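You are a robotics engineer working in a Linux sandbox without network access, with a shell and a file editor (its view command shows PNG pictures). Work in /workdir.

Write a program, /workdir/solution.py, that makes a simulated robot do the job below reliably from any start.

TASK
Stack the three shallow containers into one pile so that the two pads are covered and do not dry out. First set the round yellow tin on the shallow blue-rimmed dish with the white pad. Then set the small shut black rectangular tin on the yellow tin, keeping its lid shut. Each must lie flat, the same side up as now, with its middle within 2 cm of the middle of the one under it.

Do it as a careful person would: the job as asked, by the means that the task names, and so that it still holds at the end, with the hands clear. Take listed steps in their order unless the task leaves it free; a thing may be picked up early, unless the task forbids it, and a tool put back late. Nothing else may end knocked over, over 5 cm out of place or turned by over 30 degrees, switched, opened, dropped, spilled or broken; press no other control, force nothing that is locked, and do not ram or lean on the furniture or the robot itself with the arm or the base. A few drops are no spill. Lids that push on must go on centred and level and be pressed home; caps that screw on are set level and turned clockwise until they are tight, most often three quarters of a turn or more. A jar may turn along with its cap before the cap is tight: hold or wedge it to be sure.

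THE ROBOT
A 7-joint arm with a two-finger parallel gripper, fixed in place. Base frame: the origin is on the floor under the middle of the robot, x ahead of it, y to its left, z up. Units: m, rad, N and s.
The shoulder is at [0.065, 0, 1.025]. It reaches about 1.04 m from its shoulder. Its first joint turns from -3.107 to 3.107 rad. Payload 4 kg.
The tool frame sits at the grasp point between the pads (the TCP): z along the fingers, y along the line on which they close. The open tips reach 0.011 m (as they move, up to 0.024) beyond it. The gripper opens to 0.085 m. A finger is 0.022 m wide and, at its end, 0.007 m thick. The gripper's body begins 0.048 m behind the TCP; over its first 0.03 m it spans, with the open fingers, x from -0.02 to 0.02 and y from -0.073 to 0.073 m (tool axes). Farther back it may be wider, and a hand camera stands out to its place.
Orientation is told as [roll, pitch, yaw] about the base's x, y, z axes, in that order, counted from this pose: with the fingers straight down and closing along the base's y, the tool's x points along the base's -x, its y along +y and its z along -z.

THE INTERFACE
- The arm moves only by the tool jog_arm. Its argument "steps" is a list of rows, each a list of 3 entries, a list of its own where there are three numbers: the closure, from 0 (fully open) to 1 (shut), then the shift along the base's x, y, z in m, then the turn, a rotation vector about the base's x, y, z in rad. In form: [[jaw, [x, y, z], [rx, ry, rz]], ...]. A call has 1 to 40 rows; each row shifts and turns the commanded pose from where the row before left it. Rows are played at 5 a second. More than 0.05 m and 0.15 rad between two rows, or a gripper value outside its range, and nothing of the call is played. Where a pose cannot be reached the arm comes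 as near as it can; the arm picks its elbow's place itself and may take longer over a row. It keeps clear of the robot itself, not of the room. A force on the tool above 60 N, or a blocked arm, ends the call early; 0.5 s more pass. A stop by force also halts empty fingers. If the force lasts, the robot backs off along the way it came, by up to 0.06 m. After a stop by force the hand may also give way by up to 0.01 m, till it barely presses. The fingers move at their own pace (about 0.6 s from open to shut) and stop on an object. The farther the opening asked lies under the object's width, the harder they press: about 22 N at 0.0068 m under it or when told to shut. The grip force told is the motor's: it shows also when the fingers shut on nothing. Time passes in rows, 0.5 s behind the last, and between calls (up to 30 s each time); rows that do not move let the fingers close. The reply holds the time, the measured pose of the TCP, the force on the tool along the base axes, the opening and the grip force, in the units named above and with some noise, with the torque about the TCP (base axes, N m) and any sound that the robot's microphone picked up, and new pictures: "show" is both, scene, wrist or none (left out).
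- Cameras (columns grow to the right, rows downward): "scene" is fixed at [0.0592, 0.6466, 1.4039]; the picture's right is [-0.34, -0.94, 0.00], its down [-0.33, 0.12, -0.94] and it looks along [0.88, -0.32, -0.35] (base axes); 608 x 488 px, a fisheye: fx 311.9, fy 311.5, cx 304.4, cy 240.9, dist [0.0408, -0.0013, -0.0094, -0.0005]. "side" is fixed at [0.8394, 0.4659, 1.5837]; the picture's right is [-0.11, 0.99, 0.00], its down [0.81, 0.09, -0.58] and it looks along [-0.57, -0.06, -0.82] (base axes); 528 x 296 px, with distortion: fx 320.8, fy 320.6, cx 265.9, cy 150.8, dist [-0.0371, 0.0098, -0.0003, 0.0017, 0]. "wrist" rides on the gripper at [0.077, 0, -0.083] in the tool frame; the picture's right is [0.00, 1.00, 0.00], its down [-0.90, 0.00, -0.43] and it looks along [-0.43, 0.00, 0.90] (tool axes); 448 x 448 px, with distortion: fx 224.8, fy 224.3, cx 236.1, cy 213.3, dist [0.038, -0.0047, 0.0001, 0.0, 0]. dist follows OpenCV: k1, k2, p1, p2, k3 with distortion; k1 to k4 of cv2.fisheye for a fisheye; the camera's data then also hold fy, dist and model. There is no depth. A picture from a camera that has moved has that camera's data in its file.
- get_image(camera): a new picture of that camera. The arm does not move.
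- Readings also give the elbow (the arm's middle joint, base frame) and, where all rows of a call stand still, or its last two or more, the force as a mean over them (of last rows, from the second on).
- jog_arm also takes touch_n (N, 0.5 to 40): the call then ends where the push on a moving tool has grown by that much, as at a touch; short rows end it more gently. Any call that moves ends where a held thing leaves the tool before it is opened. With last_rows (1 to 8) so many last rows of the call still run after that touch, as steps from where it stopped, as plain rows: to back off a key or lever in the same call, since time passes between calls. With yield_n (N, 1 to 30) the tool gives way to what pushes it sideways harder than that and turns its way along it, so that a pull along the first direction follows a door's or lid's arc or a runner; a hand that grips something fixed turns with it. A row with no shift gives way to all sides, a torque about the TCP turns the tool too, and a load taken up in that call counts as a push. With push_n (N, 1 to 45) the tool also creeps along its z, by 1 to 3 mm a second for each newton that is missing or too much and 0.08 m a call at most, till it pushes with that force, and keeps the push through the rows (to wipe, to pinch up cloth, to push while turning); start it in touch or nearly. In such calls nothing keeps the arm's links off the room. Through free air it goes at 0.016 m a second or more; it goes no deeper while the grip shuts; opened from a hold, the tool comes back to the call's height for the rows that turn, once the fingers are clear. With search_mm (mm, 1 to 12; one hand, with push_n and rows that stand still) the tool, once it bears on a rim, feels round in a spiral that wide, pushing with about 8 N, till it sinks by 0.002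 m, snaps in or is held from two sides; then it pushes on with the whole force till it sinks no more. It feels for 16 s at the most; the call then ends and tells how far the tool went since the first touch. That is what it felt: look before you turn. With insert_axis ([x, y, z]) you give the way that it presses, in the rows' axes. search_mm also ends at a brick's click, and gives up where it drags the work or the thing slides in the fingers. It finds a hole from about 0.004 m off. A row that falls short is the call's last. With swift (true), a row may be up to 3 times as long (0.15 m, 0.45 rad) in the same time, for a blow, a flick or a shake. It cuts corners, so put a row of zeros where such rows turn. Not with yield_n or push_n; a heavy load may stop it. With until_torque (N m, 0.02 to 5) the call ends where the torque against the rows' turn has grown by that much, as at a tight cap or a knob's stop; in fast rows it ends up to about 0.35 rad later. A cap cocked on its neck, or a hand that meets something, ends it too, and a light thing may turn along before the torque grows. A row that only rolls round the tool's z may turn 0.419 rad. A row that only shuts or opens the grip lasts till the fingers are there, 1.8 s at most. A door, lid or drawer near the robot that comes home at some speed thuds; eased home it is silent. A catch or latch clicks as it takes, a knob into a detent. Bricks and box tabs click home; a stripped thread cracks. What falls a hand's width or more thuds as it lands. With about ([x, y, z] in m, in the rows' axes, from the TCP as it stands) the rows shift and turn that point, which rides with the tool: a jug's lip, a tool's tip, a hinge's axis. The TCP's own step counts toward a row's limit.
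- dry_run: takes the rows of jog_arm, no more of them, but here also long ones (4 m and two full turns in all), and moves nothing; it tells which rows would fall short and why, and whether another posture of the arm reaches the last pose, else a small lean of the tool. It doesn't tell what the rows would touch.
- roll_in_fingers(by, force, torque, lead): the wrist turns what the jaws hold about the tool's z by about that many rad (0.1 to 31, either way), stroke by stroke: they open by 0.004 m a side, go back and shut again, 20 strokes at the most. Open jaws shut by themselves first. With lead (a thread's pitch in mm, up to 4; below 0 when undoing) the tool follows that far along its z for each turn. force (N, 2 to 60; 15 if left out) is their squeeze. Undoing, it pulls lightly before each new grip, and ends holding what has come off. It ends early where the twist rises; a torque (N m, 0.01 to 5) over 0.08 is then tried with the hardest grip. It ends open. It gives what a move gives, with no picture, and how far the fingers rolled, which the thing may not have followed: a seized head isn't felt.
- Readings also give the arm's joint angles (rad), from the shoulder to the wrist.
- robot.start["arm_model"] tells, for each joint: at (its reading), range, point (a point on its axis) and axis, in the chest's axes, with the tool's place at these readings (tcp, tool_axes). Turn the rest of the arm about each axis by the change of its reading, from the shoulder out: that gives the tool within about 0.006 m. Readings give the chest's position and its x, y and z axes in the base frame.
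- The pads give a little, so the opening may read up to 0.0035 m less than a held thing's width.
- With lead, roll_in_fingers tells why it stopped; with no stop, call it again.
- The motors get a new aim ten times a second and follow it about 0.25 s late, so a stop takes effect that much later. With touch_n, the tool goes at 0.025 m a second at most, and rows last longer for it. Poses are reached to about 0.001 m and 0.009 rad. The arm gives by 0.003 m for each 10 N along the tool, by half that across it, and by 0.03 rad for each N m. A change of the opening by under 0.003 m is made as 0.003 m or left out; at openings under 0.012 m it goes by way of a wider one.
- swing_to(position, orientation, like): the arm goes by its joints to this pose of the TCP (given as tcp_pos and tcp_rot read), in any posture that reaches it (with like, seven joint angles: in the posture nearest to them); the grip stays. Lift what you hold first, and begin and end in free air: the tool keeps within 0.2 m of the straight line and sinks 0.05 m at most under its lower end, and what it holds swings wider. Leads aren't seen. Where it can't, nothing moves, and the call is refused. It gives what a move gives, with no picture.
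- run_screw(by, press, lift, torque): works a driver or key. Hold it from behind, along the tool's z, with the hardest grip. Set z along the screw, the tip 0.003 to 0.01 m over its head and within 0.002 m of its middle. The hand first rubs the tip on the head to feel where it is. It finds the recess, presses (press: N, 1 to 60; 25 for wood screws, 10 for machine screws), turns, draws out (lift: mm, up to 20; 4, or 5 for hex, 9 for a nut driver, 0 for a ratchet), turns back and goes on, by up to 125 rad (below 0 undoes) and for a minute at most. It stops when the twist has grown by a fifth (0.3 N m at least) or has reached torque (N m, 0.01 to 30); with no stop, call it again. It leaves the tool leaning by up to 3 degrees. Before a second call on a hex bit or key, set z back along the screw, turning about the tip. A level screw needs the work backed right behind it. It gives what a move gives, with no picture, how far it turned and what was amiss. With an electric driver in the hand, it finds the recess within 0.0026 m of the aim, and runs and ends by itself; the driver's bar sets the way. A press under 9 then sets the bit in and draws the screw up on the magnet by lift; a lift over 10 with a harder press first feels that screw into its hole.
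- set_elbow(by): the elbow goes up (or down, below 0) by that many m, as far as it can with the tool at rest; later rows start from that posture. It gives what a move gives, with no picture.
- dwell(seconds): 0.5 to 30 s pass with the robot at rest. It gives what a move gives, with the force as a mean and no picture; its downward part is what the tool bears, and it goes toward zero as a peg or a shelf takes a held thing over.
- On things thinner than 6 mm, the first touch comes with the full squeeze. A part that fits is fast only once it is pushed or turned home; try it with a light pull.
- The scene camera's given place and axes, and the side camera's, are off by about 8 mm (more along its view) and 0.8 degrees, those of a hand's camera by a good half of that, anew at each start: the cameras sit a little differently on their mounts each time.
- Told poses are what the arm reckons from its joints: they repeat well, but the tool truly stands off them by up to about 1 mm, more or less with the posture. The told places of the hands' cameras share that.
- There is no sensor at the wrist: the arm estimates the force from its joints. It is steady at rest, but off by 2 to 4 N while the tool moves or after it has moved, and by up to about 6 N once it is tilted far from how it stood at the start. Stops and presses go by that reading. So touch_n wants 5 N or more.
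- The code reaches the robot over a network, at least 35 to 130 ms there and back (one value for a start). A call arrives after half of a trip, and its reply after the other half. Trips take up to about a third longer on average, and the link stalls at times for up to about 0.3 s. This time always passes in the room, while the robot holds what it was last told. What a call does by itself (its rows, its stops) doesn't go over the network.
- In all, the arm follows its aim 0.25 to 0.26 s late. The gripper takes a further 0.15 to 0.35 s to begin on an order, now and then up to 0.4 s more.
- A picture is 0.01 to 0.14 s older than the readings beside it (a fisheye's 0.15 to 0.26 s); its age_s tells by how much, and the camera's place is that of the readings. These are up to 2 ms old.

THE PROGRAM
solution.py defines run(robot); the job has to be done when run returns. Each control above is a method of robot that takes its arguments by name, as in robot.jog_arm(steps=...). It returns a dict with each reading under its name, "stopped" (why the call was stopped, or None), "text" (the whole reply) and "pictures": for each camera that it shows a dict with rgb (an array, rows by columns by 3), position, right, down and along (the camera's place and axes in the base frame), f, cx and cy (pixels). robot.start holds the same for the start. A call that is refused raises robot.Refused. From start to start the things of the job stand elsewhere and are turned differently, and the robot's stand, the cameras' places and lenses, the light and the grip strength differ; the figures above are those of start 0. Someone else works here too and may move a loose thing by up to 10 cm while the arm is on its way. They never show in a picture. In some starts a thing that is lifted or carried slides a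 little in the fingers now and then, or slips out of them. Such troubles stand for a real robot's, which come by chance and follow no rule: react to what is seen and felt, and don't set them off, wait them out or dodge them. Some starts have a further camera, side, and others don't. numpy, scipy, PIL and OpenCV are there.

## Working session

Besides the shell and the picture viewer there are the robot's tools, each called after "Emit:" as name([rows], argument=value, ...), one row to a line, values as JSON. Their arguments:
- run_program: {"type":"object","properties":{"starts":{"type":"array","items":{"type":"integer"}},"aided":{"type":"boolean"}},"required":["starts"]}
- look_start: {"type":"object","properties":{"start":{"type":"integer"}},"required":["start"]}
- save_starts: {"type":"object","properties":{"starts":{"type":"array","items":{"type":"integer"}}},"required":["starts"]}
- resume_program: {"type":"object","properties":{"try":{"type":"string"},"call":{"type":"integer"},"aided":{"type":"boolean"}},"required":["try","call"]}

Start 0 reads:
time_s: 0.0
tcp_pos: [0.0788, 0.4526, 1.0491]
tcp_rot: [0.002, -0.002, 0.002]
wrist_force: [0.0, 0.0, 0.0]
moment: [0.0, 0.0, 0.0]
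grip_width: 0.0851
grasp_force: 0.0
joint angles: [1.525, 0.349, -0.002, 1.419, 0.002, 1.372, 1.614]
elbow: [0.0719, 0.1441, 1.42]
chest position: [-0.0, 0.0001, 1.025]
chest axes: [[1.0, 0.0004, 0.0], [-0.0004, 1.0, 0.0], [0.0, 0.0, 1.0]]
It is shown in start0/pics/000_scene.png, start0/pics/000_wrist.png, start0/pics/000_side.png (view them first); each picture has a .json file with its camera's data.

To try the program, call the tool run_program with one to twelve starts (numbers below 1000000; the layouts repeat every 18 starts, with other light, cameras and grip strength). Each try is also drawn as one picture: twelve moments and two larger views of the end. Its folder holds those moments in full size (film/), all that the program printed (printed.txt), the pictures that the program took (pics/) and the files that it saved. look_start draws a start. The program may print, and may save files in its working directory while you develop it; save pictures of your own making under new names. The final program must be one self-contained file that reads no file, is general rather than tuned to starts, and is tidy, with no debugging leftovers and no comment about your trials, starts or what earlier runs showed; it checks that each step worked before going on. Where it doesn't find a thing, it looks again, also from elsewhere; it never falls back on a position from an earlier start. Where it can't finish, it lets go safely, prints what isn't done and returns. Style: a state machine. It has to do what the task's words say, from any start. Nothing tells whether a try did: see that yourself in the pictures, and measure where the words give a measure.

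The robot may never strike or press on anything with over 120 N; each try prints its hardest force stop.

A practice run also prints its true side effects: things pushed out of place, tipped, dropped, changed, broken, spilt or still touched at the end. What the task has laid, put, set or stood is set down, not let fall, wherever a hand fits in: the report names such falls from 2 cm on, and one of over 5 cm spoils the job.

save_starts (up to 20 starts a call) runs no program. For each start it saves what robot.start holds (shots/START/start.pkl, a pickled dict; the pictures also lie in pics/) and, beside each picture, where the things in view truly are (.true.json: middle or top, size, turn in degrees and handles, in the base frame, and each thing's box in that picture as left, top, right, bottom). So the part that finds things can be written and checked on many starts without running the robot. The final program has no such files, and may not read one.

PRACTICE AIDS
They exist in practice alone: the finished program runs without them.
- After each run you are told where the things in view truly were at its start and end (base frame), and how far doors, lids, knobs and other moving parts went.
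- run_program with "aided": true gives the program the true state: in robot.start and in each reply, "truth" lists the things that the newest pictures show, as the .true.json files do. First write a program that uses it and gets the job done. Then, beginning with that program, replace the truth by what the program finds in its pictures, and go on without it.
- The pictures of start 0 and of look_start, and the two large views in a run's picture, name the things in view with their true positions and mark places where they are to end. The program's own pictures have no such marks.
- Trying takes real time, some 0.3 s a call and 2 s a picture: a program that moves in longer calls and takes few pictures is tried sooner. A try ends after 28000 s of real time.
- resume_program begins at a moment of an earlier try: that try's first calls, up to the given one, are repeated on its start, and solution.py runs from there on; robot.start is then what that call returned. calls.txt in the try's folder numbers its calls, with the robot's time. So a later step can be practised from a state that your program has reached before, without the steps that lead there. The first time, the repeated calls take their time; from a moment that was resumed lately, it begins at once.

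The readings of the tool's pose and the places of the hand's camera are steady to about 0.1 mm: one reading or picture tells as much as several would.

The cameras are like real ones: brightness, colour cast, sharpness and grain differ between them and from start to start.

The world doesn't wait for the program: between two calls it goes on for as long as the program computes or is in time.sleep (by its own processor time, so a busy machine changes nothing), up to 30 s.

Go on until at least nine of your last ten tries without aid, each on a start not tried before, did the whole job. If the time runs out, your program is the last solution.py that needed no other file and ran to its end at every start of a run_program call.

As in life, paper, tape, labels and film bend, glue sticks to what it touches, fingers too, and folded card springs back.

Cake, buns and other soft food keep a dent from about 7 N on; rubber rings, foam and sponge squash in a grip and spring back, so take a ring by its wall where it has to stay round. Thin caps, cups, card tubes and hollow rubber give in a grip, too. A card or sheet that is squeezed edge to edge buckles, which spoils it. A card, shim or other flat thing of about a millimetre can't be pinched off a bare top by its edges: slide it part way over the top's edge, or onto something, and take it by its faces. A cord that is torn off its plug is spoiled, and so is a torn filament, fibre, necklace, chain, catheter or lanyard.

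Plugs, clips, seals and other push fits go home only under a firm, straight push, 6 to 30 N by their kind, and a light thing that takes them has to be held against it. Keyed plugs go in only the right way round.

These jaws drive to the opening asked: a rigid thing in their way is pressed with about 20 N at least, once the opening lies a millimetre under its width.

```bash
cd /workdir; ls -laR . | head -50; cat start0/pics/*.json; python3 -c "import cv2, scipy, numpy, sys; print(cv2.__version__, scipy.__version__, numpy.__version__, sys.version)"; nproc; free -g
```

```text
.:
total 16
drwxr-xr-x  4 agent agent 4096 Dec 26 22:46 .
drwxr-xr-x 22 root  root  4096 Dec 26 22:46 ..
drwxr-xr-x  2 agent agent 4096 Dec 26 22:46 pics
drwxr-xr-x  3 agent agent 4096 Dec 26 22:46 start0

./pics:
total 8
drwxr-xr-x 2 agent agent 4096 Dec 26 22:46 .
drwxr-xr-x 4 agent agent 4096 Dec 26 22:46 ..

./start0:
total 12
drwxr-xr-x 3 agent agent 4096 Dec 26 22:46 .
drwxr-xr-x 4 agent agent 4096 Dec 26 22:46 ..
drwxr-xr-x 2 agent agent 4096 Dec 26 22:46 pics

./start0/pics:
total 928
drwxr-xr-x 2 agent agent   4096 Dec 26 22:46 .
drwxr-xr-x 3 agent agent   4096 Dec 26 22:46 ..
-rw-r--r-- 1 agent agent    274 Jan  1  1970 000_scene.json
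-rw-r--r-- 1 agent agent 439320 Jan  1  1970 000_scene.png
-rw-r--r-- 1 agent agent    276 Jan  1  1970 000_side.json
-rw-r--r-- 1 agent agent 232062 Jan  1  1970 000_side.png
-rw-r--r-- 1 agent agent    268 Jan  1  1970 000_wrist.json
-rw-r--r-- 1 agent agent 250455 Jan  1  1970 000_wrist.png
{"position": [0.0592, 0.6466, 1.4039], "right": [-0.34, -0.9404, 0.0], "down": [-0.3292, 0.119, -0.9367], "along": [0.8809, -0.3185, -0.3501], "f": 311.9, "cx": 304.4, "cy": 240.9, "fy": 311.5, "dist": [0.0408, -0.0013, -0.0094, -0.0005], "model": "fisheye", "age_s": 0.231}{"position": [0.8394, 0.4659, 1.5837], "right": [-0.1067, 0.9943, 0.0], "down": [0.8124, 0.0872, -0.5766], "along": [-0.5733, -0.0615, -0.817], "f": 320.8, "cx": 265.9, "cy": 150.8, "fy": 320.6, "dist": [-0.0371, 0.0098, -0.0003, 0.0017, 0], "model": "radial", "age_s": 0.037}{"position": [0.0024, 0.4531, 1.1326], "right": [0.0002, 1.0, 0.0019], "down": [0.9022, -0.0009, 0.4313], "along": [0.4313, 0.0016, -0.9022], "f": 224.8, "cx": 236.1, "cy": 213.3, "fy": 224.3, "dist": [0.038, -0.0047, 0.0001, 0.0, 0], "model": "radial", "age_s": 0.05}4.12.0 1.16.1 2.3.5 3.13.15 (main, Aug  5 2026, 12:25:43) [GCC 15.3.0]
2
               total        used        free      shared  buff/cache   available
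Mem:               3           0           3           0           0           3
Swap:              0           0           0
```

View /workdir/start0/pics/000_scene.png

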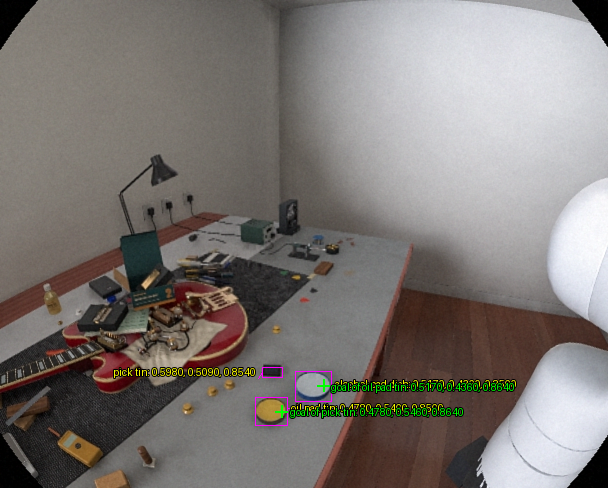

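View /workdir/start0/pics/000_wrist.png

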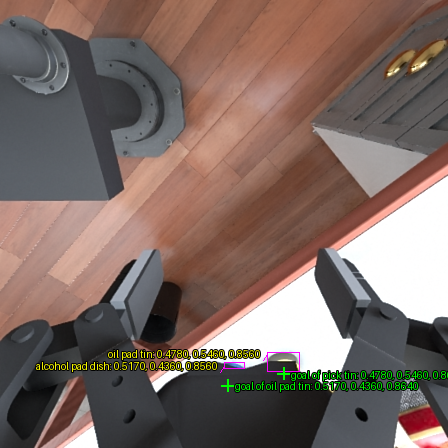

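View /workdir/start0/pics/000_side.png

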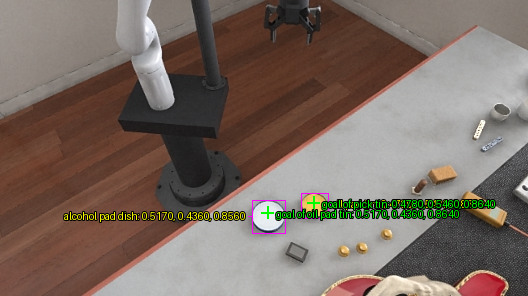

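Emit:
save_starts(starts=[0,1,2,3,4,5,6,7,8,9,10,11,12,13,14,15,16,17])

```text
shots/0: start.pkl, pics/000_scene.true.json, pics/000_wrist.true.json, pics/000_side.true.json
shots/1: start.pkl, pics/000_scene.true.json, pics/000_wrist.true.json, pics/000_side.true.json
shots/2: start.pkl, pics/000_scene.true.json, pics/000_wrist.true.json, pics/000_side.true.json
shots/3: start.pkl, pics/000_scene.true.json, pics/000_wrist.true.json, pics/000_side.true.json
shots/4: start.pkl, pics/000_scene.true.json, pics/000_wrist.true.json, pics/000_side.true.json
shots/5: start.pkl, pics/000_scene.true.json, pics/000_wrist.true.json, pics/000_side.true.json
shots/6: start.pkl, pics/000_scene.true.json, pics/000_wrist.true.json, pics/000_side.true.json
shots/7: start.pkl, pics/000_scene.true.json, pics/000_wrist.true.json, pics/000_side.true.json
shots/8: start.pkl, pics/000_scene.true.json, pics/000_wrist.true.json, pics/000_side.true.json
shots/9: start.pkl, pics/000_scene.true.json, pics/000_wrist.true.json, pics/000_side.true.json
shots/10: start.pkl, pics/000_scene.true.json, pics/000_wrist.true.json, pics/000_side.true.json
shots/11: start.pkl, pics/000_scene.true.json, pics/000_wrist.true.json, pics/000_side.true.json
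shots/12: start.pkl, pics/000_scene.true.json, pics/000_wrist.true.json, pics/000_side.true.json
shots/13: start.pkl, pics/000_scene.true.json, pics/000_wrist.true.json, pics/000_side.true.json
shots/14: start.pkl, pics/000_scene.true.json, pics/000_wrist.true.json, pics/000_side.true.json
shots/15: start.pkl, pics/000_scene.true.json, pics/000_wrist.true.json, pics/000_side.true.json
shots/16: start.pkl, pics/000_scene.true.json, pics/000_wrist.true.json, pics/000_side.true.json
shots/17: start.pkl, pics/000_scene.true.json, pics/000_wrist.true.json, pics/000_side.true.json
```

```bash
cd /workdir; cat shots/0/pics/000_scene.true.json; echo; cat shots/0/pics/000_side.true.json; echo; python3 -c "
import pickle,numpy as np
s=pickle.load(open('shots/0/start.pkl','rb'))
for k,v in s.items():
    if k=='pictures':
        for c,p in v.items():
            print(c,{a:(b if a!='rgb' else b.shape) for a,b in p.items()})
    else: print(k,v)
"
```

```text
{"time_s": 0.0, "things": [{"name": "oil pad tin", "centre": [0.478, 0.546, 0.856], "size": [0.064, 0.062, 0.012], "yaw": 153.0, "tilt": 0, "foot_top_z": [0.85, 0.861], "box": [255, 397, 287, 425]}, {"name": "alcohol pad dish", "centre": [0.517, 0.436, 0.856], "size": [0.08, 0.078, 0.012], "yaw": 152.0, "tilt": 0, "foot_top_z": [0.85, 0.861], "box": [295, 371, 331, 401]}, {"name": "pick tin", "centre": [0.598, 0.509, 0.854], "size": [0.044, 0.03, 0.009], "yaw": 69.0, "tilt": 0, "foot_top_z": [0.85, 0.859], "box": [262, 367, 282, 377]}]}
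{"time_s": 0.0, "things": [{"name": "oil pad tin", "centre": [0.478, 0.546, 0.856], "size": [0.064, 0.062, 0.012], "yaw": 153.0, "tilt": 0, "foot_top_z": [0.85, 0.861], "box": [301, 193, 328, 218]}, {"name": "alcohol pad dish", "centre": [0.517, 0.436, 0.856], "size": [0.08, 0.078, 0.012], "yaw": 152.0, "tilt": 0, "foot_top_z": [0.85, 0.861], "box": [252, 200, 285, 233]}, {"name": "pick tin", "centre": [0.598, 0.509, 0.854], "size": [0.044, 0.03, 0.009], "yaw": 69.0, "tilt": 0, "foot_top_z": [0.85, 0.859]}]}
stopped None
text time_s: 0.0
tcp_pos: [0.0788, 0.4526, 1.0491]
tcp_rot: [0.002, -0.002, 0.002]
wrist_force: [0.0, 0.0, 0.0]
moment: [0.0, 0.0, 0.0]
grip_width: 0.0851
grasp_force: 0.0
joint angles: [1.525, 0.349, -0.002, 1.419, 0.002, 1.372, 1.614]
elbow: [0.0719, 0.1441, 1.42]
chest position: [-0.0, 0.0001, 1.025]
chest axes: [[1.0, 0.0004, 0.0], [-0.0004, 1.0, 0.0], [0.0, 0.0, 1.0]]
time_s 0.0
tcp_pos [0.0788, 0.4526, 1.0491]
tcp_rot [0.002, -0.002, 0.002]
wrist_force [0.0, 0.0, 0.0]
moment [0.0, 0.0, 0.0]
grip_width 0.0851
grasp_force 0.0
joint angles [1.525, 0.349, -0.002, 1.419, 0.002, 1.372, 1.614]
elbow [0.0719, 0.1441, 1.42]
chest position [-0.0, 0.0001, 1.025]
chest axes [[1.0, 0.0004, 0.0], [-0.0004, 1.0, 0.0], [0.0, 0.0, 1.0]]
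scene {'position': array([0.0592, 0.6466, 1.4039]), 'right': array([-0.34  , -0.9404,  0.    ]), 'down': array([-0.3292,  0.119 , -0.9367]), 'along': array([ 0.8809, -0.3185, -0.3501]), 'f': 311.9, 'cx': 304.4, 'cy': 240.9, 'fy': 311.5, 'dist': array([ 0.0408, -0.0013, -0.0094, -0.0005]), 'model': 'fisheye', 'age_s': 0.231, 'rgb': (488, 608, 3)}
wrist {'position': array([0.0024, 0.4531, 1.1326]), 'right': array([2.0e-04, 1.0e+00, 1.9e-03]), 'down': array([ 9.022e-01, -9.000e-04,  4.313e-01]), 'along': array([ 0.4313,  0.0016, -0.9022]), 'f': 224.8, 'cx': 236.1, 'cy': 213.3, 'fy': 224.3, 'dist': array([ 0.038 , -0.0047,  0.0001,  0.    ,  0.    ]), 'model': 'radial', 'age_s': 0.05, 'rgb': (448, 448, 3)}
side {'position': array([0.8394, 0.4659, 1.5837]), 'right': array([-0.1067,  0.9943,  0.    ]), 'down': array([ 0.8124,  0.0872, -0.5766]), 'along': array([-0.5733, -0.0615, -0.817 ]), 'f': 320.8, 'cx': 265.9, 'cy': 150.8, 'fy': 320.6, 'dist': array([-0.0371,  0.0098, -0.0003,  0.0017,  0.    ]), 'model': 'radial', 'age_s': 0.037, 'rgb': (296, 528, 3)}
arm_model {'at': [1.52629, 0.34959, -0.00122, 1.41808, 0.00227, 1.37183, 1.61443], 'range': [[-3.05433, 3.05433], [-2.19911, 2.19911], [-3.05433, 3.05433], [0.03491, 2.53073], [-3.05433, 3.05433], [-2.04204, 2.04204], [-3.05433, 3.05433]], 'point': [[0.06, 0.0, -0.1284], [0.0654, -0.0002, 0.0], [0.0749, 0.0715, 0.1977], [0.0718, 0.1437, 0.3953], [0.0743, 0.3482, 0.3545], [0.0786, 0.452, 0.3338], [0.0787, 0.4523, 0.1663]], 'axis': [[0.0, 0.0, 1.0], [-0.999, 0.0445, 0.0], [-0.0153, -0.3422, -0.9395], [-0.9991, 0.0433, 0.0004], [-0.0424, -0.9797, 0.1957], [-0.9991, 0.0429, -0.0018], [-0.0019, -0.0019, 1.0]], 'slides': [False, False, False, False, False, False, False], 'tcp': [0.079, 0.4526, 0.0243], 'tool_axes': [[-1.0, -0.0007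, -0.0019], [-0.0007, 1.0, 0.0019], [0.0019, 0.0019, -1.0]]}
```

```bash
cd /workdir; python3 -c "
import pickle,numpy as np,json
for i in range(18):
    s=pickle.load(open(f'shots/{i}/start.pkl','rb'))
    print(i,'tcp',s['tcp_pos'],s['tcp_rot'],'chest',s['chest position'], 'j',s['joint angles'])
    for c,p in s['pictures'].items():
        print('   ',c,p['position'],p['along'],p['f'],p['rgb'].shape,p['model'])
    th={}
    for c in s['pictures']:
        for t in json.load(open(f'shots/{i}/pics/000_{c}.true.json'))['things']:
            th.setdefault(t['name'],t)
    for n,t in th.items(): print('      ',n,t['centre'],t['size'],t['yaw'],t['foot_top_z'])
"
python3 -c "
import pickle,numpy as np,cv2
for cam in ['scene','side','wrist']:
    ims=[]
    for i in range(18):
        s=pickle.load(open(f'/workdir/shots/{i}/start.pkl','rb'))
        im=s['pictures'][cam]['rgb'][:,:,::-1].copy()
        im=cv2.resize(im,(608,488) if cam=='scene' else (528,296) if cam=='side' else (300,300))
        cv2.putText(im,str(i),(30,40),0,1,(0,255,0),2)
        ims.append(im)
    if cam=='scene':
        for k in range(2):
            cv2.imwrite(f'/workdir/pics/m_{cam}{k}.png',np.vstack([np.hstack(ims[k*9+r*3:k*9+r*3+3]) for r in range(3)]))
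    elif cam=='side':
        cv2.imwrite(f'/workdir/pics/m_{cam}.png',np.vstack([np.hstack(ims[r*3:r*3+3]) for r in range(6)]))
    else:
        cv2.imwrite(f'/workdir/pics/m_{cam}.png',np.vstack([np.hstack(ims[r*6:r*6+6]) for r in range(3)]))
"
```

```text
0 tcp [0.0788, 0.4526, 1.0491] [0.002, -0.002, 0.002] chest [-0.0, 0.0001, 1.025] j [1.525, 0.349, -0.002, 1.419, 0.002, 1.372, 1.614]
    scene [0.0592 0.6466 1.4039] [ 0.8809 -0.3185 -0.3501] 311.9 (488, 608, 3) fisheye
    wrist [0.0024 0.4531 1.1326] [ 0.4313  0.0016 -0.9022] 224.8 (448, 448, 3) radial
    side [0.8394 0.4659 1.5837] [-0.5733 -0.0615 -0.817 ] 320.8 (296, 528, 3) radial
       oil pad tin [0.478, 0.546, 0.856] [0.064, 0.062, 0.012] 153.0 [0.85, 0.861]
       alcohol pad dish [0.517, 0.436, 0.856] [0.08, 0.078, 0.012] 152.0 [0.85, 0.861]
       pick tin [0.598, 0.509, 0.854] [0.044, 0.03, 0.009] 69.0 [0.85, 0.859]
1 tcp [0.3593, 0.1116, 1.1474] [0.0, 0.0, 0.0] chest [0.0001, 0.0, 1.0248] j [2.042, -0.257, 1.374, 1.55, 0.253, 1.641, 2.484]
    scene [0.0569 0.6464 1.4005] [ 0.6594 -0.3435 -0.6687] 311.9 (488, 608, 3) fisheye
    wrist [0.2828 0.1112 1.2307] [ 4.290e-01  1.000e-04 -9.033e-01] 224.8 (448, 448, 3) radial
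    side [0.7061 0.6571 1.5708] [-0.385  -0.4605 -0.7999] 321.8 (296, 528, 3) radial
       oil pad tin [0.465, 0.52, 0.856] [0.064, 0.062, 0.012] -167.0 [0.85, 0.861]
       alcohol pad dish [0.548, 0.309, 0.856] [0.08, 0.078, 0.012] -106.0 [0.85, 0.861]
       pick tin [0.485, 0.414, 0.854] [0.044, 0.03, 0.009] -105.0 [0.85, 0.859]Traceback (most recent call last):
  File "<string>", line 12, in <module>
    for n,t in th.items(): print('      ',n,t['centre'],t['size'],t['yaw'],t['foot_top_z'])
                                                        ~^^^^^^^^
KeyError: 'size'
```

```bash
cd /workdir; python3 -c "
import pickle,numpy as np,json
for i in range(18):
    s=pickle.load(open(f'shots/{i}/start.pkl','rb'))
    print(i,'tcp',s['tcp_pos'],s['tcp_rot'],'chest',s['chest position'], 'j',s['joint angles'])
    for c,p in s['pictures'].items():
        print('   ',c,p['position'],p['along'],p['f'],p['rgb'].shape,p['model'])
    th={}
    for c in s['pictures']:
        for t in json.load(open(f'shots/{i}/pics/000_{c}.true.json'))['things']:
            th.setdefault(t['name'],t)
    for n,t in th.items(): print('      ',n,t.get('centre'),t.get('size'),t.get('yaw'),t.get('foot_top_z'), '' if 'size' in t else t)
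"

```

```text
0 tcp [0.0788, 0.4526, 1.0491] [0.002, -0.002, 0.002] chest [-0.0, 0.0001, 1.025] j [1.525, 0.349, -0.002, 1.419, 0.002, 1.372, 1.614]
    scene [0.0592 0.6466 1.4039] [ 0.8809 -0.3185 -0.3501] 311.9 (488, 608, 3) fisheye
    wrist [0.0024 0.4531 1.1326] [ 0.4313  0.0016 -0.9022] 224.8 (448, 448, 3) radial
    side [0.8394 0.4659 1.5837] [-0.5733 -0.0615 -0.817 ] 320.8 (296, 528, 3) radial
       oil pad tin [0.478, 0.546, 0.856] [0.064, 0.062, 0.012] 153.0 [0.85, 0.861] 
       alcohol pad dish [0.517, 0.436, 0.856] [0.08, 0.078, 0.012] 152.0 [0.85, 0.861] 
       pick tin [0.598, 0.509, 0.854] [0.044, 0.03, 0.009] 69.0 [0.85, 0.859] 
1 tcp [0.3593, 0.1116, 1.1474] [0.0, 0.0, 0.0] chest [0.0001, 0.0, 1.0248] j [2.042, -0.257, 1.374, 1.55, 0.253, 1.641, 2.484]
    scene [0.0569 0.6464 1.4005] [ 0.6594 -0.3435 -0.6687] 311.9 (488, 608, 3) fisheye
    wrist [0.2828 0.1112 1.2307] [ 4.290e-01  1.000e-04 -9.033e-01] 224.8 (448, 448, 3) radial
    side [0.7061 0.6571 1.5708] [-0.385  -0.4605 -0.7999] 321.8 (296, 528, 3) radial
       oil pad tin [0.465, 0.52, 0.856] [0.064, 0.062, 0.012] -167.0 [0.85, 0.861] 
       alcohol pad dish [0.548, 0.309, 0.856] [0.08, 0.078, 0.012] -106.0 [0.85, 0.861] 
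       pick tin [0.485, 0.414, 0.854] [0.044, 0.03, 0.009] -105.0 [0.85, 0.859] 
       pick tin lid [0.484, 0.415, 0.86] None None None {'name': 'pick tin lid', 'centre': [0.484, 0.415, 0.86], 'handles': [[0.47, 0.418, 0.86]], 'moves': 'turns', 'axis': [0.26, 0.97, 0.0], 'pivot': [0.5, 0.411, 0.86], 'now': -0.0, 'shut_open': [0.0, 120.0], 'box': [300, 270, 321, 284]}
2 tcp [0.074, 0.369, 1.0987] [0.0, 0.0, 0.0] chest [0.0002, -0.0, 1.0247] j [1.503, 0.136, -0.03, 1.543, 0.003, 1.463, 1.609]
    scene [0.0579 0.6506 1.4008] [ 0.7599  0.0528 -0.6479] 311.9 (488, 608, 3) fisheye
    wrist [-0.0035  0.3686  1.1823] [ 4.309e-01 -7.000e-04 -9.024e-01] 224.8 (448, 448, 3) radial
    side [0.9143 0.6123 1.5721] [-0.6735 -0.2953 -0.6777] 385.5 (296, 528, 3) radial
       oil pad tin [0.167, 0.71, 0.856] [0.064, 0.062, 0.012] 85.0 [0.85, 0.861] 
       alcohol pad dish [0.525, 0.205, 0.856] [0.08, 0.078, 0.012] -81.0 [0.85, 0.861] 
       pick tin [0.581, 0.094, 0.854] [0.044, 0.03, 0.009] -60.0 [0.85, 0.859] 
3 tcp [0.4573, 0.2937, 1.08] [0.0, 0.0, -0.002] chest [-0.0001, 0.0, 1.0248] j [0.531, 0.452, -0.178, 1.173, 0.079, 1.524, 2.445]
    scene [ 0.2192 -0.6396  1.5686] [-0.0816  0.9907  0.1089] 311.9 (488, 608, 3) fisheye
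    wrist [0.3803 0.2941 1.1618] [ 0.4296 -0.0013 -0.903 ] 224.8 (448, 448, 3) radial
    side [0.0915 0.7944 1.4815] [ 0.3941 -0.6464 -0.6533] 306.4 (296, 528, 3) radial
       oil pad tin [0.356, 0.522, 0.856] [0.064, 0.062, 0.012] 81.0 [0.85, 0.861] 
       alcohol pad dish [0.546, 0.424, 0.856] [0.08, 0.078, 0.012] 30.0 [0.85, 0.861] 
       pick tin [0.701, 0.13, 0.854] [0.044, 0.03, 0.009] -160.0 [0.85, 0.859] 
       pick tin lid [0.701, 0.131, 0.86] None None None {'name': 'pick tin lid', 'centre': [0.701, 0.131, 0.86], 'handles': [[0.696, 0.145, 0.86]], 'moves': 'turns', 'axis': [0.94, 0.35, 0.0], 'pivot': [0.707, 0.116, 0.86], 'now': -0.0, 'shut_open': [0.0, 120.0], 'box': [467, 490, 488, 505]}
       gold control knob [0.719, 0.486, 0.857] [0.026, 0.026, 0.014] -45.0 [0.85, 0.864] 
4 tcp [0.0797, 0.3673, 1.08] [0.0, 0.002, 0.0] chest [-0.0, -0.0001, 1.0248] j [1.503, 0.138, -0.012, 1.599, 0.0, 1.405, 1.628]
    scene [0.2176 0.6477 1.3976] [-0.2301 -0.2247 -0.9469] 311.9 (488, 608, 3) fisheye
    wrist [0.0033 0.368  1.164 ] [ 4.292e-01 -4.000e-04 -9.032e-01] 224.8 (448, 448, 3) radial
    side [ 0.4802 -0.2412  1.5418] [-0.1026  0.7495 -0.654 ] 334.1 (296, 528, 3) radial
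       oil pad tin [0.307, 0.699, 0.856] [0.064, 0.062, 0.012] 172.0 [0.85, 0.861] 
       alcohol pad dish [0.447, 0.424, 0.856] [0.08, 0.078, 0.012] -91.0 [0.85, 0.861] 
       pick tin [0.646, 0.204, 0.854] [0.044, 0.03, 0.009] 69.0 [0.85, 0.859] 
5 tcp [0.1924, 0.3845, 1.091] [0.0, 0.0, 0.0] chest [-0.0, -0.0001, 1.0248] j [1.227, 0.225, -0.01, 1.454, 0.002, 1.461, 1.904]
    scene [ 0.396  -0.4975  1.5581] [-0.378   0.2395 -0.8943] 311.9 (488, 608, 3) fisheye
    wrist [0.115  0.3836 1.1748] [ 4.302e-01  2.000e-04 -9.027e-01] 224.8 (448, 448, 3) radial
    side [1.16   0.4943 1.9696] [-0.5754 -0.1132 -0.81  ] 383.5 (296, 528, 3) radial
       oil pad tin [0.211, 0.629, 0.856] [0.064, 0.062, 0.012] -102.0 [0.85, 0.861] 
       alcohol pad dish [0.424, 0.422, 0.856] [0.08, 0.078, 0.012] -66.0 [0.85, 0.861] 
       pick tin [0.769, 0.262, 0.854] [0.044, 0.03, 0.009] 85.0 [0.85, 0.859] 
6 tcp [0.3134, 0.2928, 1.1018] [0.0, 0.0, 0.002] chest [-0.0003, 0.0001, 1.0247] j [0.864, 0.176, 0.012, 1.482, -0.002, 1.482, 2.292]
    scene [0.0559 0.5057 1.401 ] [ 0.5661  0.541  -0.6219] 311.9 (488, 608, 3) fisheye
    wrist [0.2372 0.2923 1.1855] [ 4.298e-01  5.000e-04 -9.029e-01] 224.8 (448, 448, 3) radial
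    side [-0.1013  0.5552  1.5805] [ 0.627  -0.266  -0.7322] 310.0 (296, 528, 3) radial
       oil pad tin [0.268, 0.512, 0.856] [0.064, 0.062, 0.012] 2.0 [0.85, 0.861] 
       alcohol pad dish [0.45, 0.492, 0.856] [0.08, 0.078, 0.012] -22.0 [0.85, 0.861] 
       pick tin [0.691, 0.26, 0.854] [0.044, 0.03, 0.009] -38.0 [0.85, 0.859] 
       gold control knob [0.613, 0.451, 0.857] [0.026, 0.026, 0.014] -45.0 [0.85, 0.864] 
       pick tin lid [0.69, 0.259, 0.86] None None None {'name': 'pick tin lid', 'centre': [0.69, 0.259, 0.86], 'handles': [[0.681, 0.247, 0.86]], 'moves': 'turns', 'axis': [-0.78, 0.62, 0.0], 'pivot': [0.7, 0.272, 0.86], 'now': -0.0, 'shut_open': [0.0, 120.0], 'box': [557, 335, 578, 353]}
7 tcp [0.1491, 0.3458, 1.1057] [0.002, 0.0, 0.002] chest [0.0001, -0.0001, 1.025] j [1.304, 0.105, -0.012, 1.557, 0.0, 1.48, 1.827]
    scene [0.2262 0.4942 1.4014] [ 0.5937 -0.5532 -0.5844] 311.9 (488, 608, 3) fisheye
    wrist [0.0725 0.3448 1.1891] [ 0.4302  0.0026 -0.9027] 224.8 (448, 448, 3) radial
    side [0.9855 0.1932 1.3455] [-0.809   0.2577 -0.5283] 385.5 (296, 528, 3) radial
       oil pad tin [0.423, 0.604, 0.856] [0.064, 0.062, 0.012] 49.0 [0.85, 0.861] 
       alcohol pad dish [0.506, 0.351, 0.856] [0.08, 0.078, 0.012] 116.0 [0.85, 0.861] 
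       pick tin [0.418, 0.394, 0.854] [0.044, 0.03, 0.009] -128.0 [0.85, 0.859] 
       pick tin lid [0.417, 0.394, 0.86] None None None {'name': 'pick tin lid', 'centre': [0.417, 0.394, 0.86], 'handles': [[0.405, 0.404, 0.86]], 'moves': 'turns', 'axis': [0.62, 0.78, 0.0], 'pivot': [0.43, 0.385, 0.86], 'now': -0.0, 'shut_open': [0.0, 120.0], 'box': [254, 413, 281, 432]}
8 tcp [0.1131, 0.3589, 1.1445] [0.0, 0.0, 0.0] chest [-0.0003, -0.0001, 1.0247] j [1.414, 0.115, -0.007, 1.419, 0.002, 1.606, 1.719]
    scene [0.2261 0.4935 1.4019] [ 0.5822 -0.6155 -0.5312] 311.9 (488, 608, 3) fisheye
    wrist [0.0367 0.3602 1.2282] [ 4.287e-01  3.000e-04 -9.035e-01] 224.8 (448, 448, 3) radial
    side [ 0.4032 -0.1623  1.4677] [-0.1261  0.775  -0.6192] 385.5 (296, 528, 3) radial
       oil pad tin [0.337, 0.516, 0.856] [0.064, 0.062, 0.012] -76.0 [0.85, 0.861] 
       alcohol pad dish [0.404, 0.398, 0.856] [0.08, 0.078, 0.012] 71.0 [0.85, 0.861] 
       pick tin [0.506, 0.355, 0.854] [0.044, 0.03, 0.009] -30.0 [0.85, 0.859] 
9 tcp [0.1717, 0.3349, 1.1278] [0.0, 0.0, 0.0] chest [0.0, -0.0001, 1.0247] j [1.213, 0.093, -0.035, 1.499, 0.003, 1.55, 1.894]
    scene [ 0.2166 -0.4904  1.4051] [-0.3208  0.9188 -0.2302] 311.9 (488, 608, 3) fisheye
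    wrist [0.0938 0.3344 1.2113] [ 4.300e-01  1.000e-04 -9.029e-01] 224.8 (448, 448, 3) radial
    side [0.4346 0.8523 1.5379] [ 0.0032 -0.6978 -0.7163] 333.0 (296, 528, 3) radial
       oil pad tin [0.413, 0.533, 0.856] [0.064, 0.062, 0.012] 143.0 [0.85, 0.861] 
       alcohol pad dish [0.511, 0.394, 0.856] [0.08, 0.078, 0.012] 110.0 [0.85, 0.861] 
       pick tin [0.764, 0.125, 0.854] [0.044, 0.03, 0.009] 127.0 [0.85, 0.859] 
10 tcp [0.0891, 0.3658, 1.1121] [0.0, 0.0, 0.002] chest [0.0001, 0.0002, 1.0247] j [1.461, 0.127, -0.03, 1.51, 0.003, 1.504, 1.651]
    scene [0.2207 0.4928 1.5599] [ 0.0585 -0.6912 -0.7203] 311.9 (488, 608, 3) fisheye
    wrist [0.0115 0.3652 1.1955] [ 0.4299  0.0018 -0.9028] 224.8 (448, 448, 3) radial
    side [ 0.8425 -0.025   1.6735] [-0.4049  0.4042 -0.8202] 309.3 (296, 528, 3) radial
       oil pad tin [0.378, 0.561, 0.856] [0.064, 0.062, 0.012] 97.0 [0.85, 0.861] 
       alcohol pad dish [0.73, 0.343, 0.856] [0.08, 0.078, 0.012] -15.0 [0.85, 0.861] 
       pick tin [0.716, 0.181, 0.854] [0.044, 0.03, 0.009] 72.0 [0.85, 0.859] 
11 tcp [0.4082, 0.2112, 1.0799] [0.0, 0.0, 0.002] chest [0.0, 0.0, 1.0248] j [0.171, 0.269, -0.496, 1.471, 0.127, 1.435, 2.473]
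    scene [0.2199 0.65   1.397 ] [-0.0069  0.0055 -1.    ] 311.9 (488, 608, 3) fisheye
    wrist [0.332  0.2106 1.1637] [ 0.4311  0.0015 -0.9023] 224.8 (448, 448, 3) radial
    side [0.2121 1.1184 1.4621] [ 0.0948 -0.7916 -0.6037] 345.5 (296, 528, 3) radial
       oil pad tin [0.189, 0.692, 0.856] [0.064, 0.062, 0.012] 112.0 [0.85, 0.861] 
       alcohol pad dish [0.436, 0.362, 0.856] [0.08, 0.078, 0.012] 145.0 [0.85, 0.861] 
       pick tin [0.677, 0.274, 0.854] [0.044, 0.03, 0.009] -156.0 [0.85, 0.859] 
       pick tin lid [0.676, 0.274, 0.86] None None None {'name': 'pick tin lid', 'centre': [0.676, 0.274, 0.86], 'handles': [[0.67, 0.289, 0.86]], 'moves': 'turns', 'axis': [0.92, 0.4, 0.0], 'pivot': [0.683, 0.26, 0.86], 'now': -0.0, 'shut_open': [0.0, 120.0], 'box': [562, 207, 576, 230]}
       gold control knob [0.684, 0.451, 0.857] [0.026, 0.026, 0.014] -45.0 [0.85, 0.864] 
12 tcp [0.2982, 0.3505, 1.0897] [0.0, 0.002, 0.002] chest [-0.0, -0.0001, 1.0248] j [0.969, 0.267, -0.002, 1.405, 0.0, 1.471, 2.173]
    scene [0.0543 0.6503 1.558 ] [ 0.4126  0.0231 -0.9106] 311.9 (488, 608, 3) fisheye
    wrist [0.2222 0.3499 1.1734] [ 4.279e-01 -2.000e-04 -9.039e-01] 224.8 (448, 448, 3) radial
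    side [1.1217 0.2893 1.4014] [-0.837   0.041  -0.5456] 380.4 (296, 528, 3) radial
       oil pad tin [0.316, 0.712, 0.856] [0.064, 0.062, 0.012] 162.0 [0.85, 0.861] 
       alcohol pad dish [0.388, 0.431, 0.856] [0.08, 0.078, 0.012] -164.0 [0.85, 0.861] 
       pick tin [0.624, 0.17, 0.854] [0.044, 0.03, 0.009] 126.0 [0.85, 0.859] 
       gold control knob [0.478, 0.651, 0.857] [0.026, 0.026, 0.014] -45.0 [0.85, 0.864] 
       pick tin lid [0.625, 0.171, 0.86] None None None {'name': 'pick tin lid', 'centre': [0.625, 0.171, 0.86], 'handles': [[0.637, 0.18, 0.86]], 'moves': 'turns', 'axis': [0.59, -0.81, 0.0], 'pivot': [0.612, 0.162, 0.86], 'now': -0.0, 'shut_open': [0.0, 120.0], 'box': [462, 168, 478, 182]}
13 tcp [0.4566, 0.0547, 1.0854] [-0.002, -0.002, 0.0] chest [-0.0, 0.0, 1.0247] j [-0.644, 0.421, -1.178, 1.466, 0.391, 1.511, 2.616]
    scene [0.2182 0.4904 1.5636] [-0.171  -0.911  -0.3754] 311.9 (488, 608, 3) fisheye
    wrist [0.3799 0.0545 1.1688] [ 4.320e-01 -2.000e-04 -9.019e-01] 224.8 (448, 448, 3) radial
    side [0.1954 0.7485 1.5408] [ 0.2913 -0.6    -0.7451] 383.9 (296, 528, 3) radial
       oil pad tin [0.463, 0.483, 0.856] [0.064, 0.062, 0.012] -173.0 [0.85, 0.861] 
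       alcohol pad dish [0.346, 0.434, 0.856] [0.08, 0.078, 0.012] 52.0 [0.85, 0.861] 
       pick tin [0.595, 0.451, 0.854] [0.044, 0.03, 0.009] -46.0 [0.85, 0.859] 
14 tcp [0.1715, 0.4262, 1.0437] [0.0, 0.0, 0.003] chest [0.0, -0.0001, 1.0248] j [1.323, 0.325, 0.016, 1.473, -0.005, 1.346, 1.838]
    scene [0.056  0.6546 1.5602] [ 0.5734  0.4309 -0.6968] 311.9 (488, 608, 3) fisheye
    wrist [0.0938 0.4259 1.1271] [ 0.4305  0.0032 -0.9026] 224.8 (448, 448, 3) radial
    side [0.8352 0.5755 1.5905] [-0.6101 -0.1319 -0.7813] 304.6 (296, 528, 3) radial
       oil pad tin [0.173, 0.715, 0.856] [0.064, 0.062, 0.012] -141.0 [0.85, 0.861] 
       alcohol pad dish [0.496, 0.399, 0.856] [0.08, 0.078, 0.012] 123.0 [0.85, 0.861] 
       pick tin [0.57, 0.548, 0.854] [0.044, 0.03, 0.009] -54.0 [0.85, 0.859] 
15 tcp [0.4069, 0.1182, 1.0621] [-0.002, 0.002, 0.0] chest [-0.0001, 0.0, 1.0249] j [-0.262, 0.206, -0.716, 1.632, 0.138, 1.358, 2.667]
    scene [ 0.0502 -0.6441  1.5589] [ 0.0198  0.5646 -0.8251] 311.9 (488, 608, 3) fisheye
    wrist [0.3306 0.1175 1.1457] [ 4.302e-01 -4.000e-04 -9.028e-01] 224.8 (448, 448, 3) radial
    side [0.9221 0.5234 1.6155] [-0.5828 -0.2499 -0.7732] 360.3 (296, 528, 3) radial
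       oil pad tin [0.32, 0.578, 0.856] [0.064, 0.062, 0.012] 138.0 [0.85, 0.861] 
       alcohol pad dish [0.583, 0.316, 0.856] [0.08, 0.078, 0.012] 68.0 [0.85, 0.861] 
       pick tin [0.715, 0.179, 0.854] [0.044, 0.03, 0.009] -43.0 [0.85, 0.859] 
       pick tin lid [0.714, 0.179, 0.86] None None None {'name': 'pick tin lid', 'centre': [0.714, 0.179, 0.86], 'handles': [[0.704, 0.168, 0.86]], 'moves': 'turns', 'axis': [-0.73, 0.69, 0.0], 'pivot': [0.725, 0.19, 0.86], 'now': -0.0, 'shut_open': [0.0, 120.0], 'box': [468, 161, 481, 172]}
16 tcp [0.1959, 0.3215, 1.1164] [0.002, -0.002, 0.002] chest [-0.0001, -0.0001, 1.0248] j [1.162, 0.082, -0.003, 1.548, 0.0, 1.51, 1.976]
    scene [0.2266 0.4955 1.4007] [ 0.6246 -0.4242 -0.6557] 311.9 (488, 608, 3) fisheye
    wrist [0.12   0.3214 1.1999] [ 0.4317  0.0025 -0.902 ] 224.8 (448, 448, 3) radial
    side [1.0268 0.2687 1.4927] [-0.74    0.0462 -0.671 ] 350.4 (296, 528, 3) radial
       oil pad tin [0.361, 0.613, 0.856] [0.064, 0.062, 0.012] -37.0 [0.85, 0.861] 
       alcohol pad dish [0.513, 0.501, 0.856] [0.08, 0.078, 0.012] 65.0 [0.85, 0.861] 
       pick tin [0.629, 0.191, 0.854] [0.044, 0.03, 0.009] 127.0 [0.85, 0.859] 
17 tcp [0.1323, 0.3524, 1.0925] [0.002, -0.002, 0.0] chest [0.0002, 0.0, 1.0249] j [1.358, 0.113, -0.009, 1.588, 0.002, 1.44, 1.775]
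    scene [0.3958 0.6436 1.5602] [-0.3916 -0.6073 -0.6912] 311.9 (488, 608, 3) fisheye
    wrist [0.0546 0.3529 1.1762] [ 4.316e-01 -5.000e-04 -9.021e-01] 224.8 (448, 448, 3) radial
    side [1.0554 0.5245 1.5383] [-0.6689 -0.2461 -0.7014] 321.9 (296, 528, 3) radial
       oil pad tin [0.319, 0.533, 0.856] [0.064, 0.062, 0.012] 95.0 [0.85, 0.861] 
       alcohol pad dish [0.442, 0.448, 0.856] [0.08, 0.078, 0.012] 28.0 [0.85, 0.861] 
       pick tin [0.781, 0.239, 0.854] [0.044, 0.03, 0.009] 124.0 [0.85, 0.859] 
```

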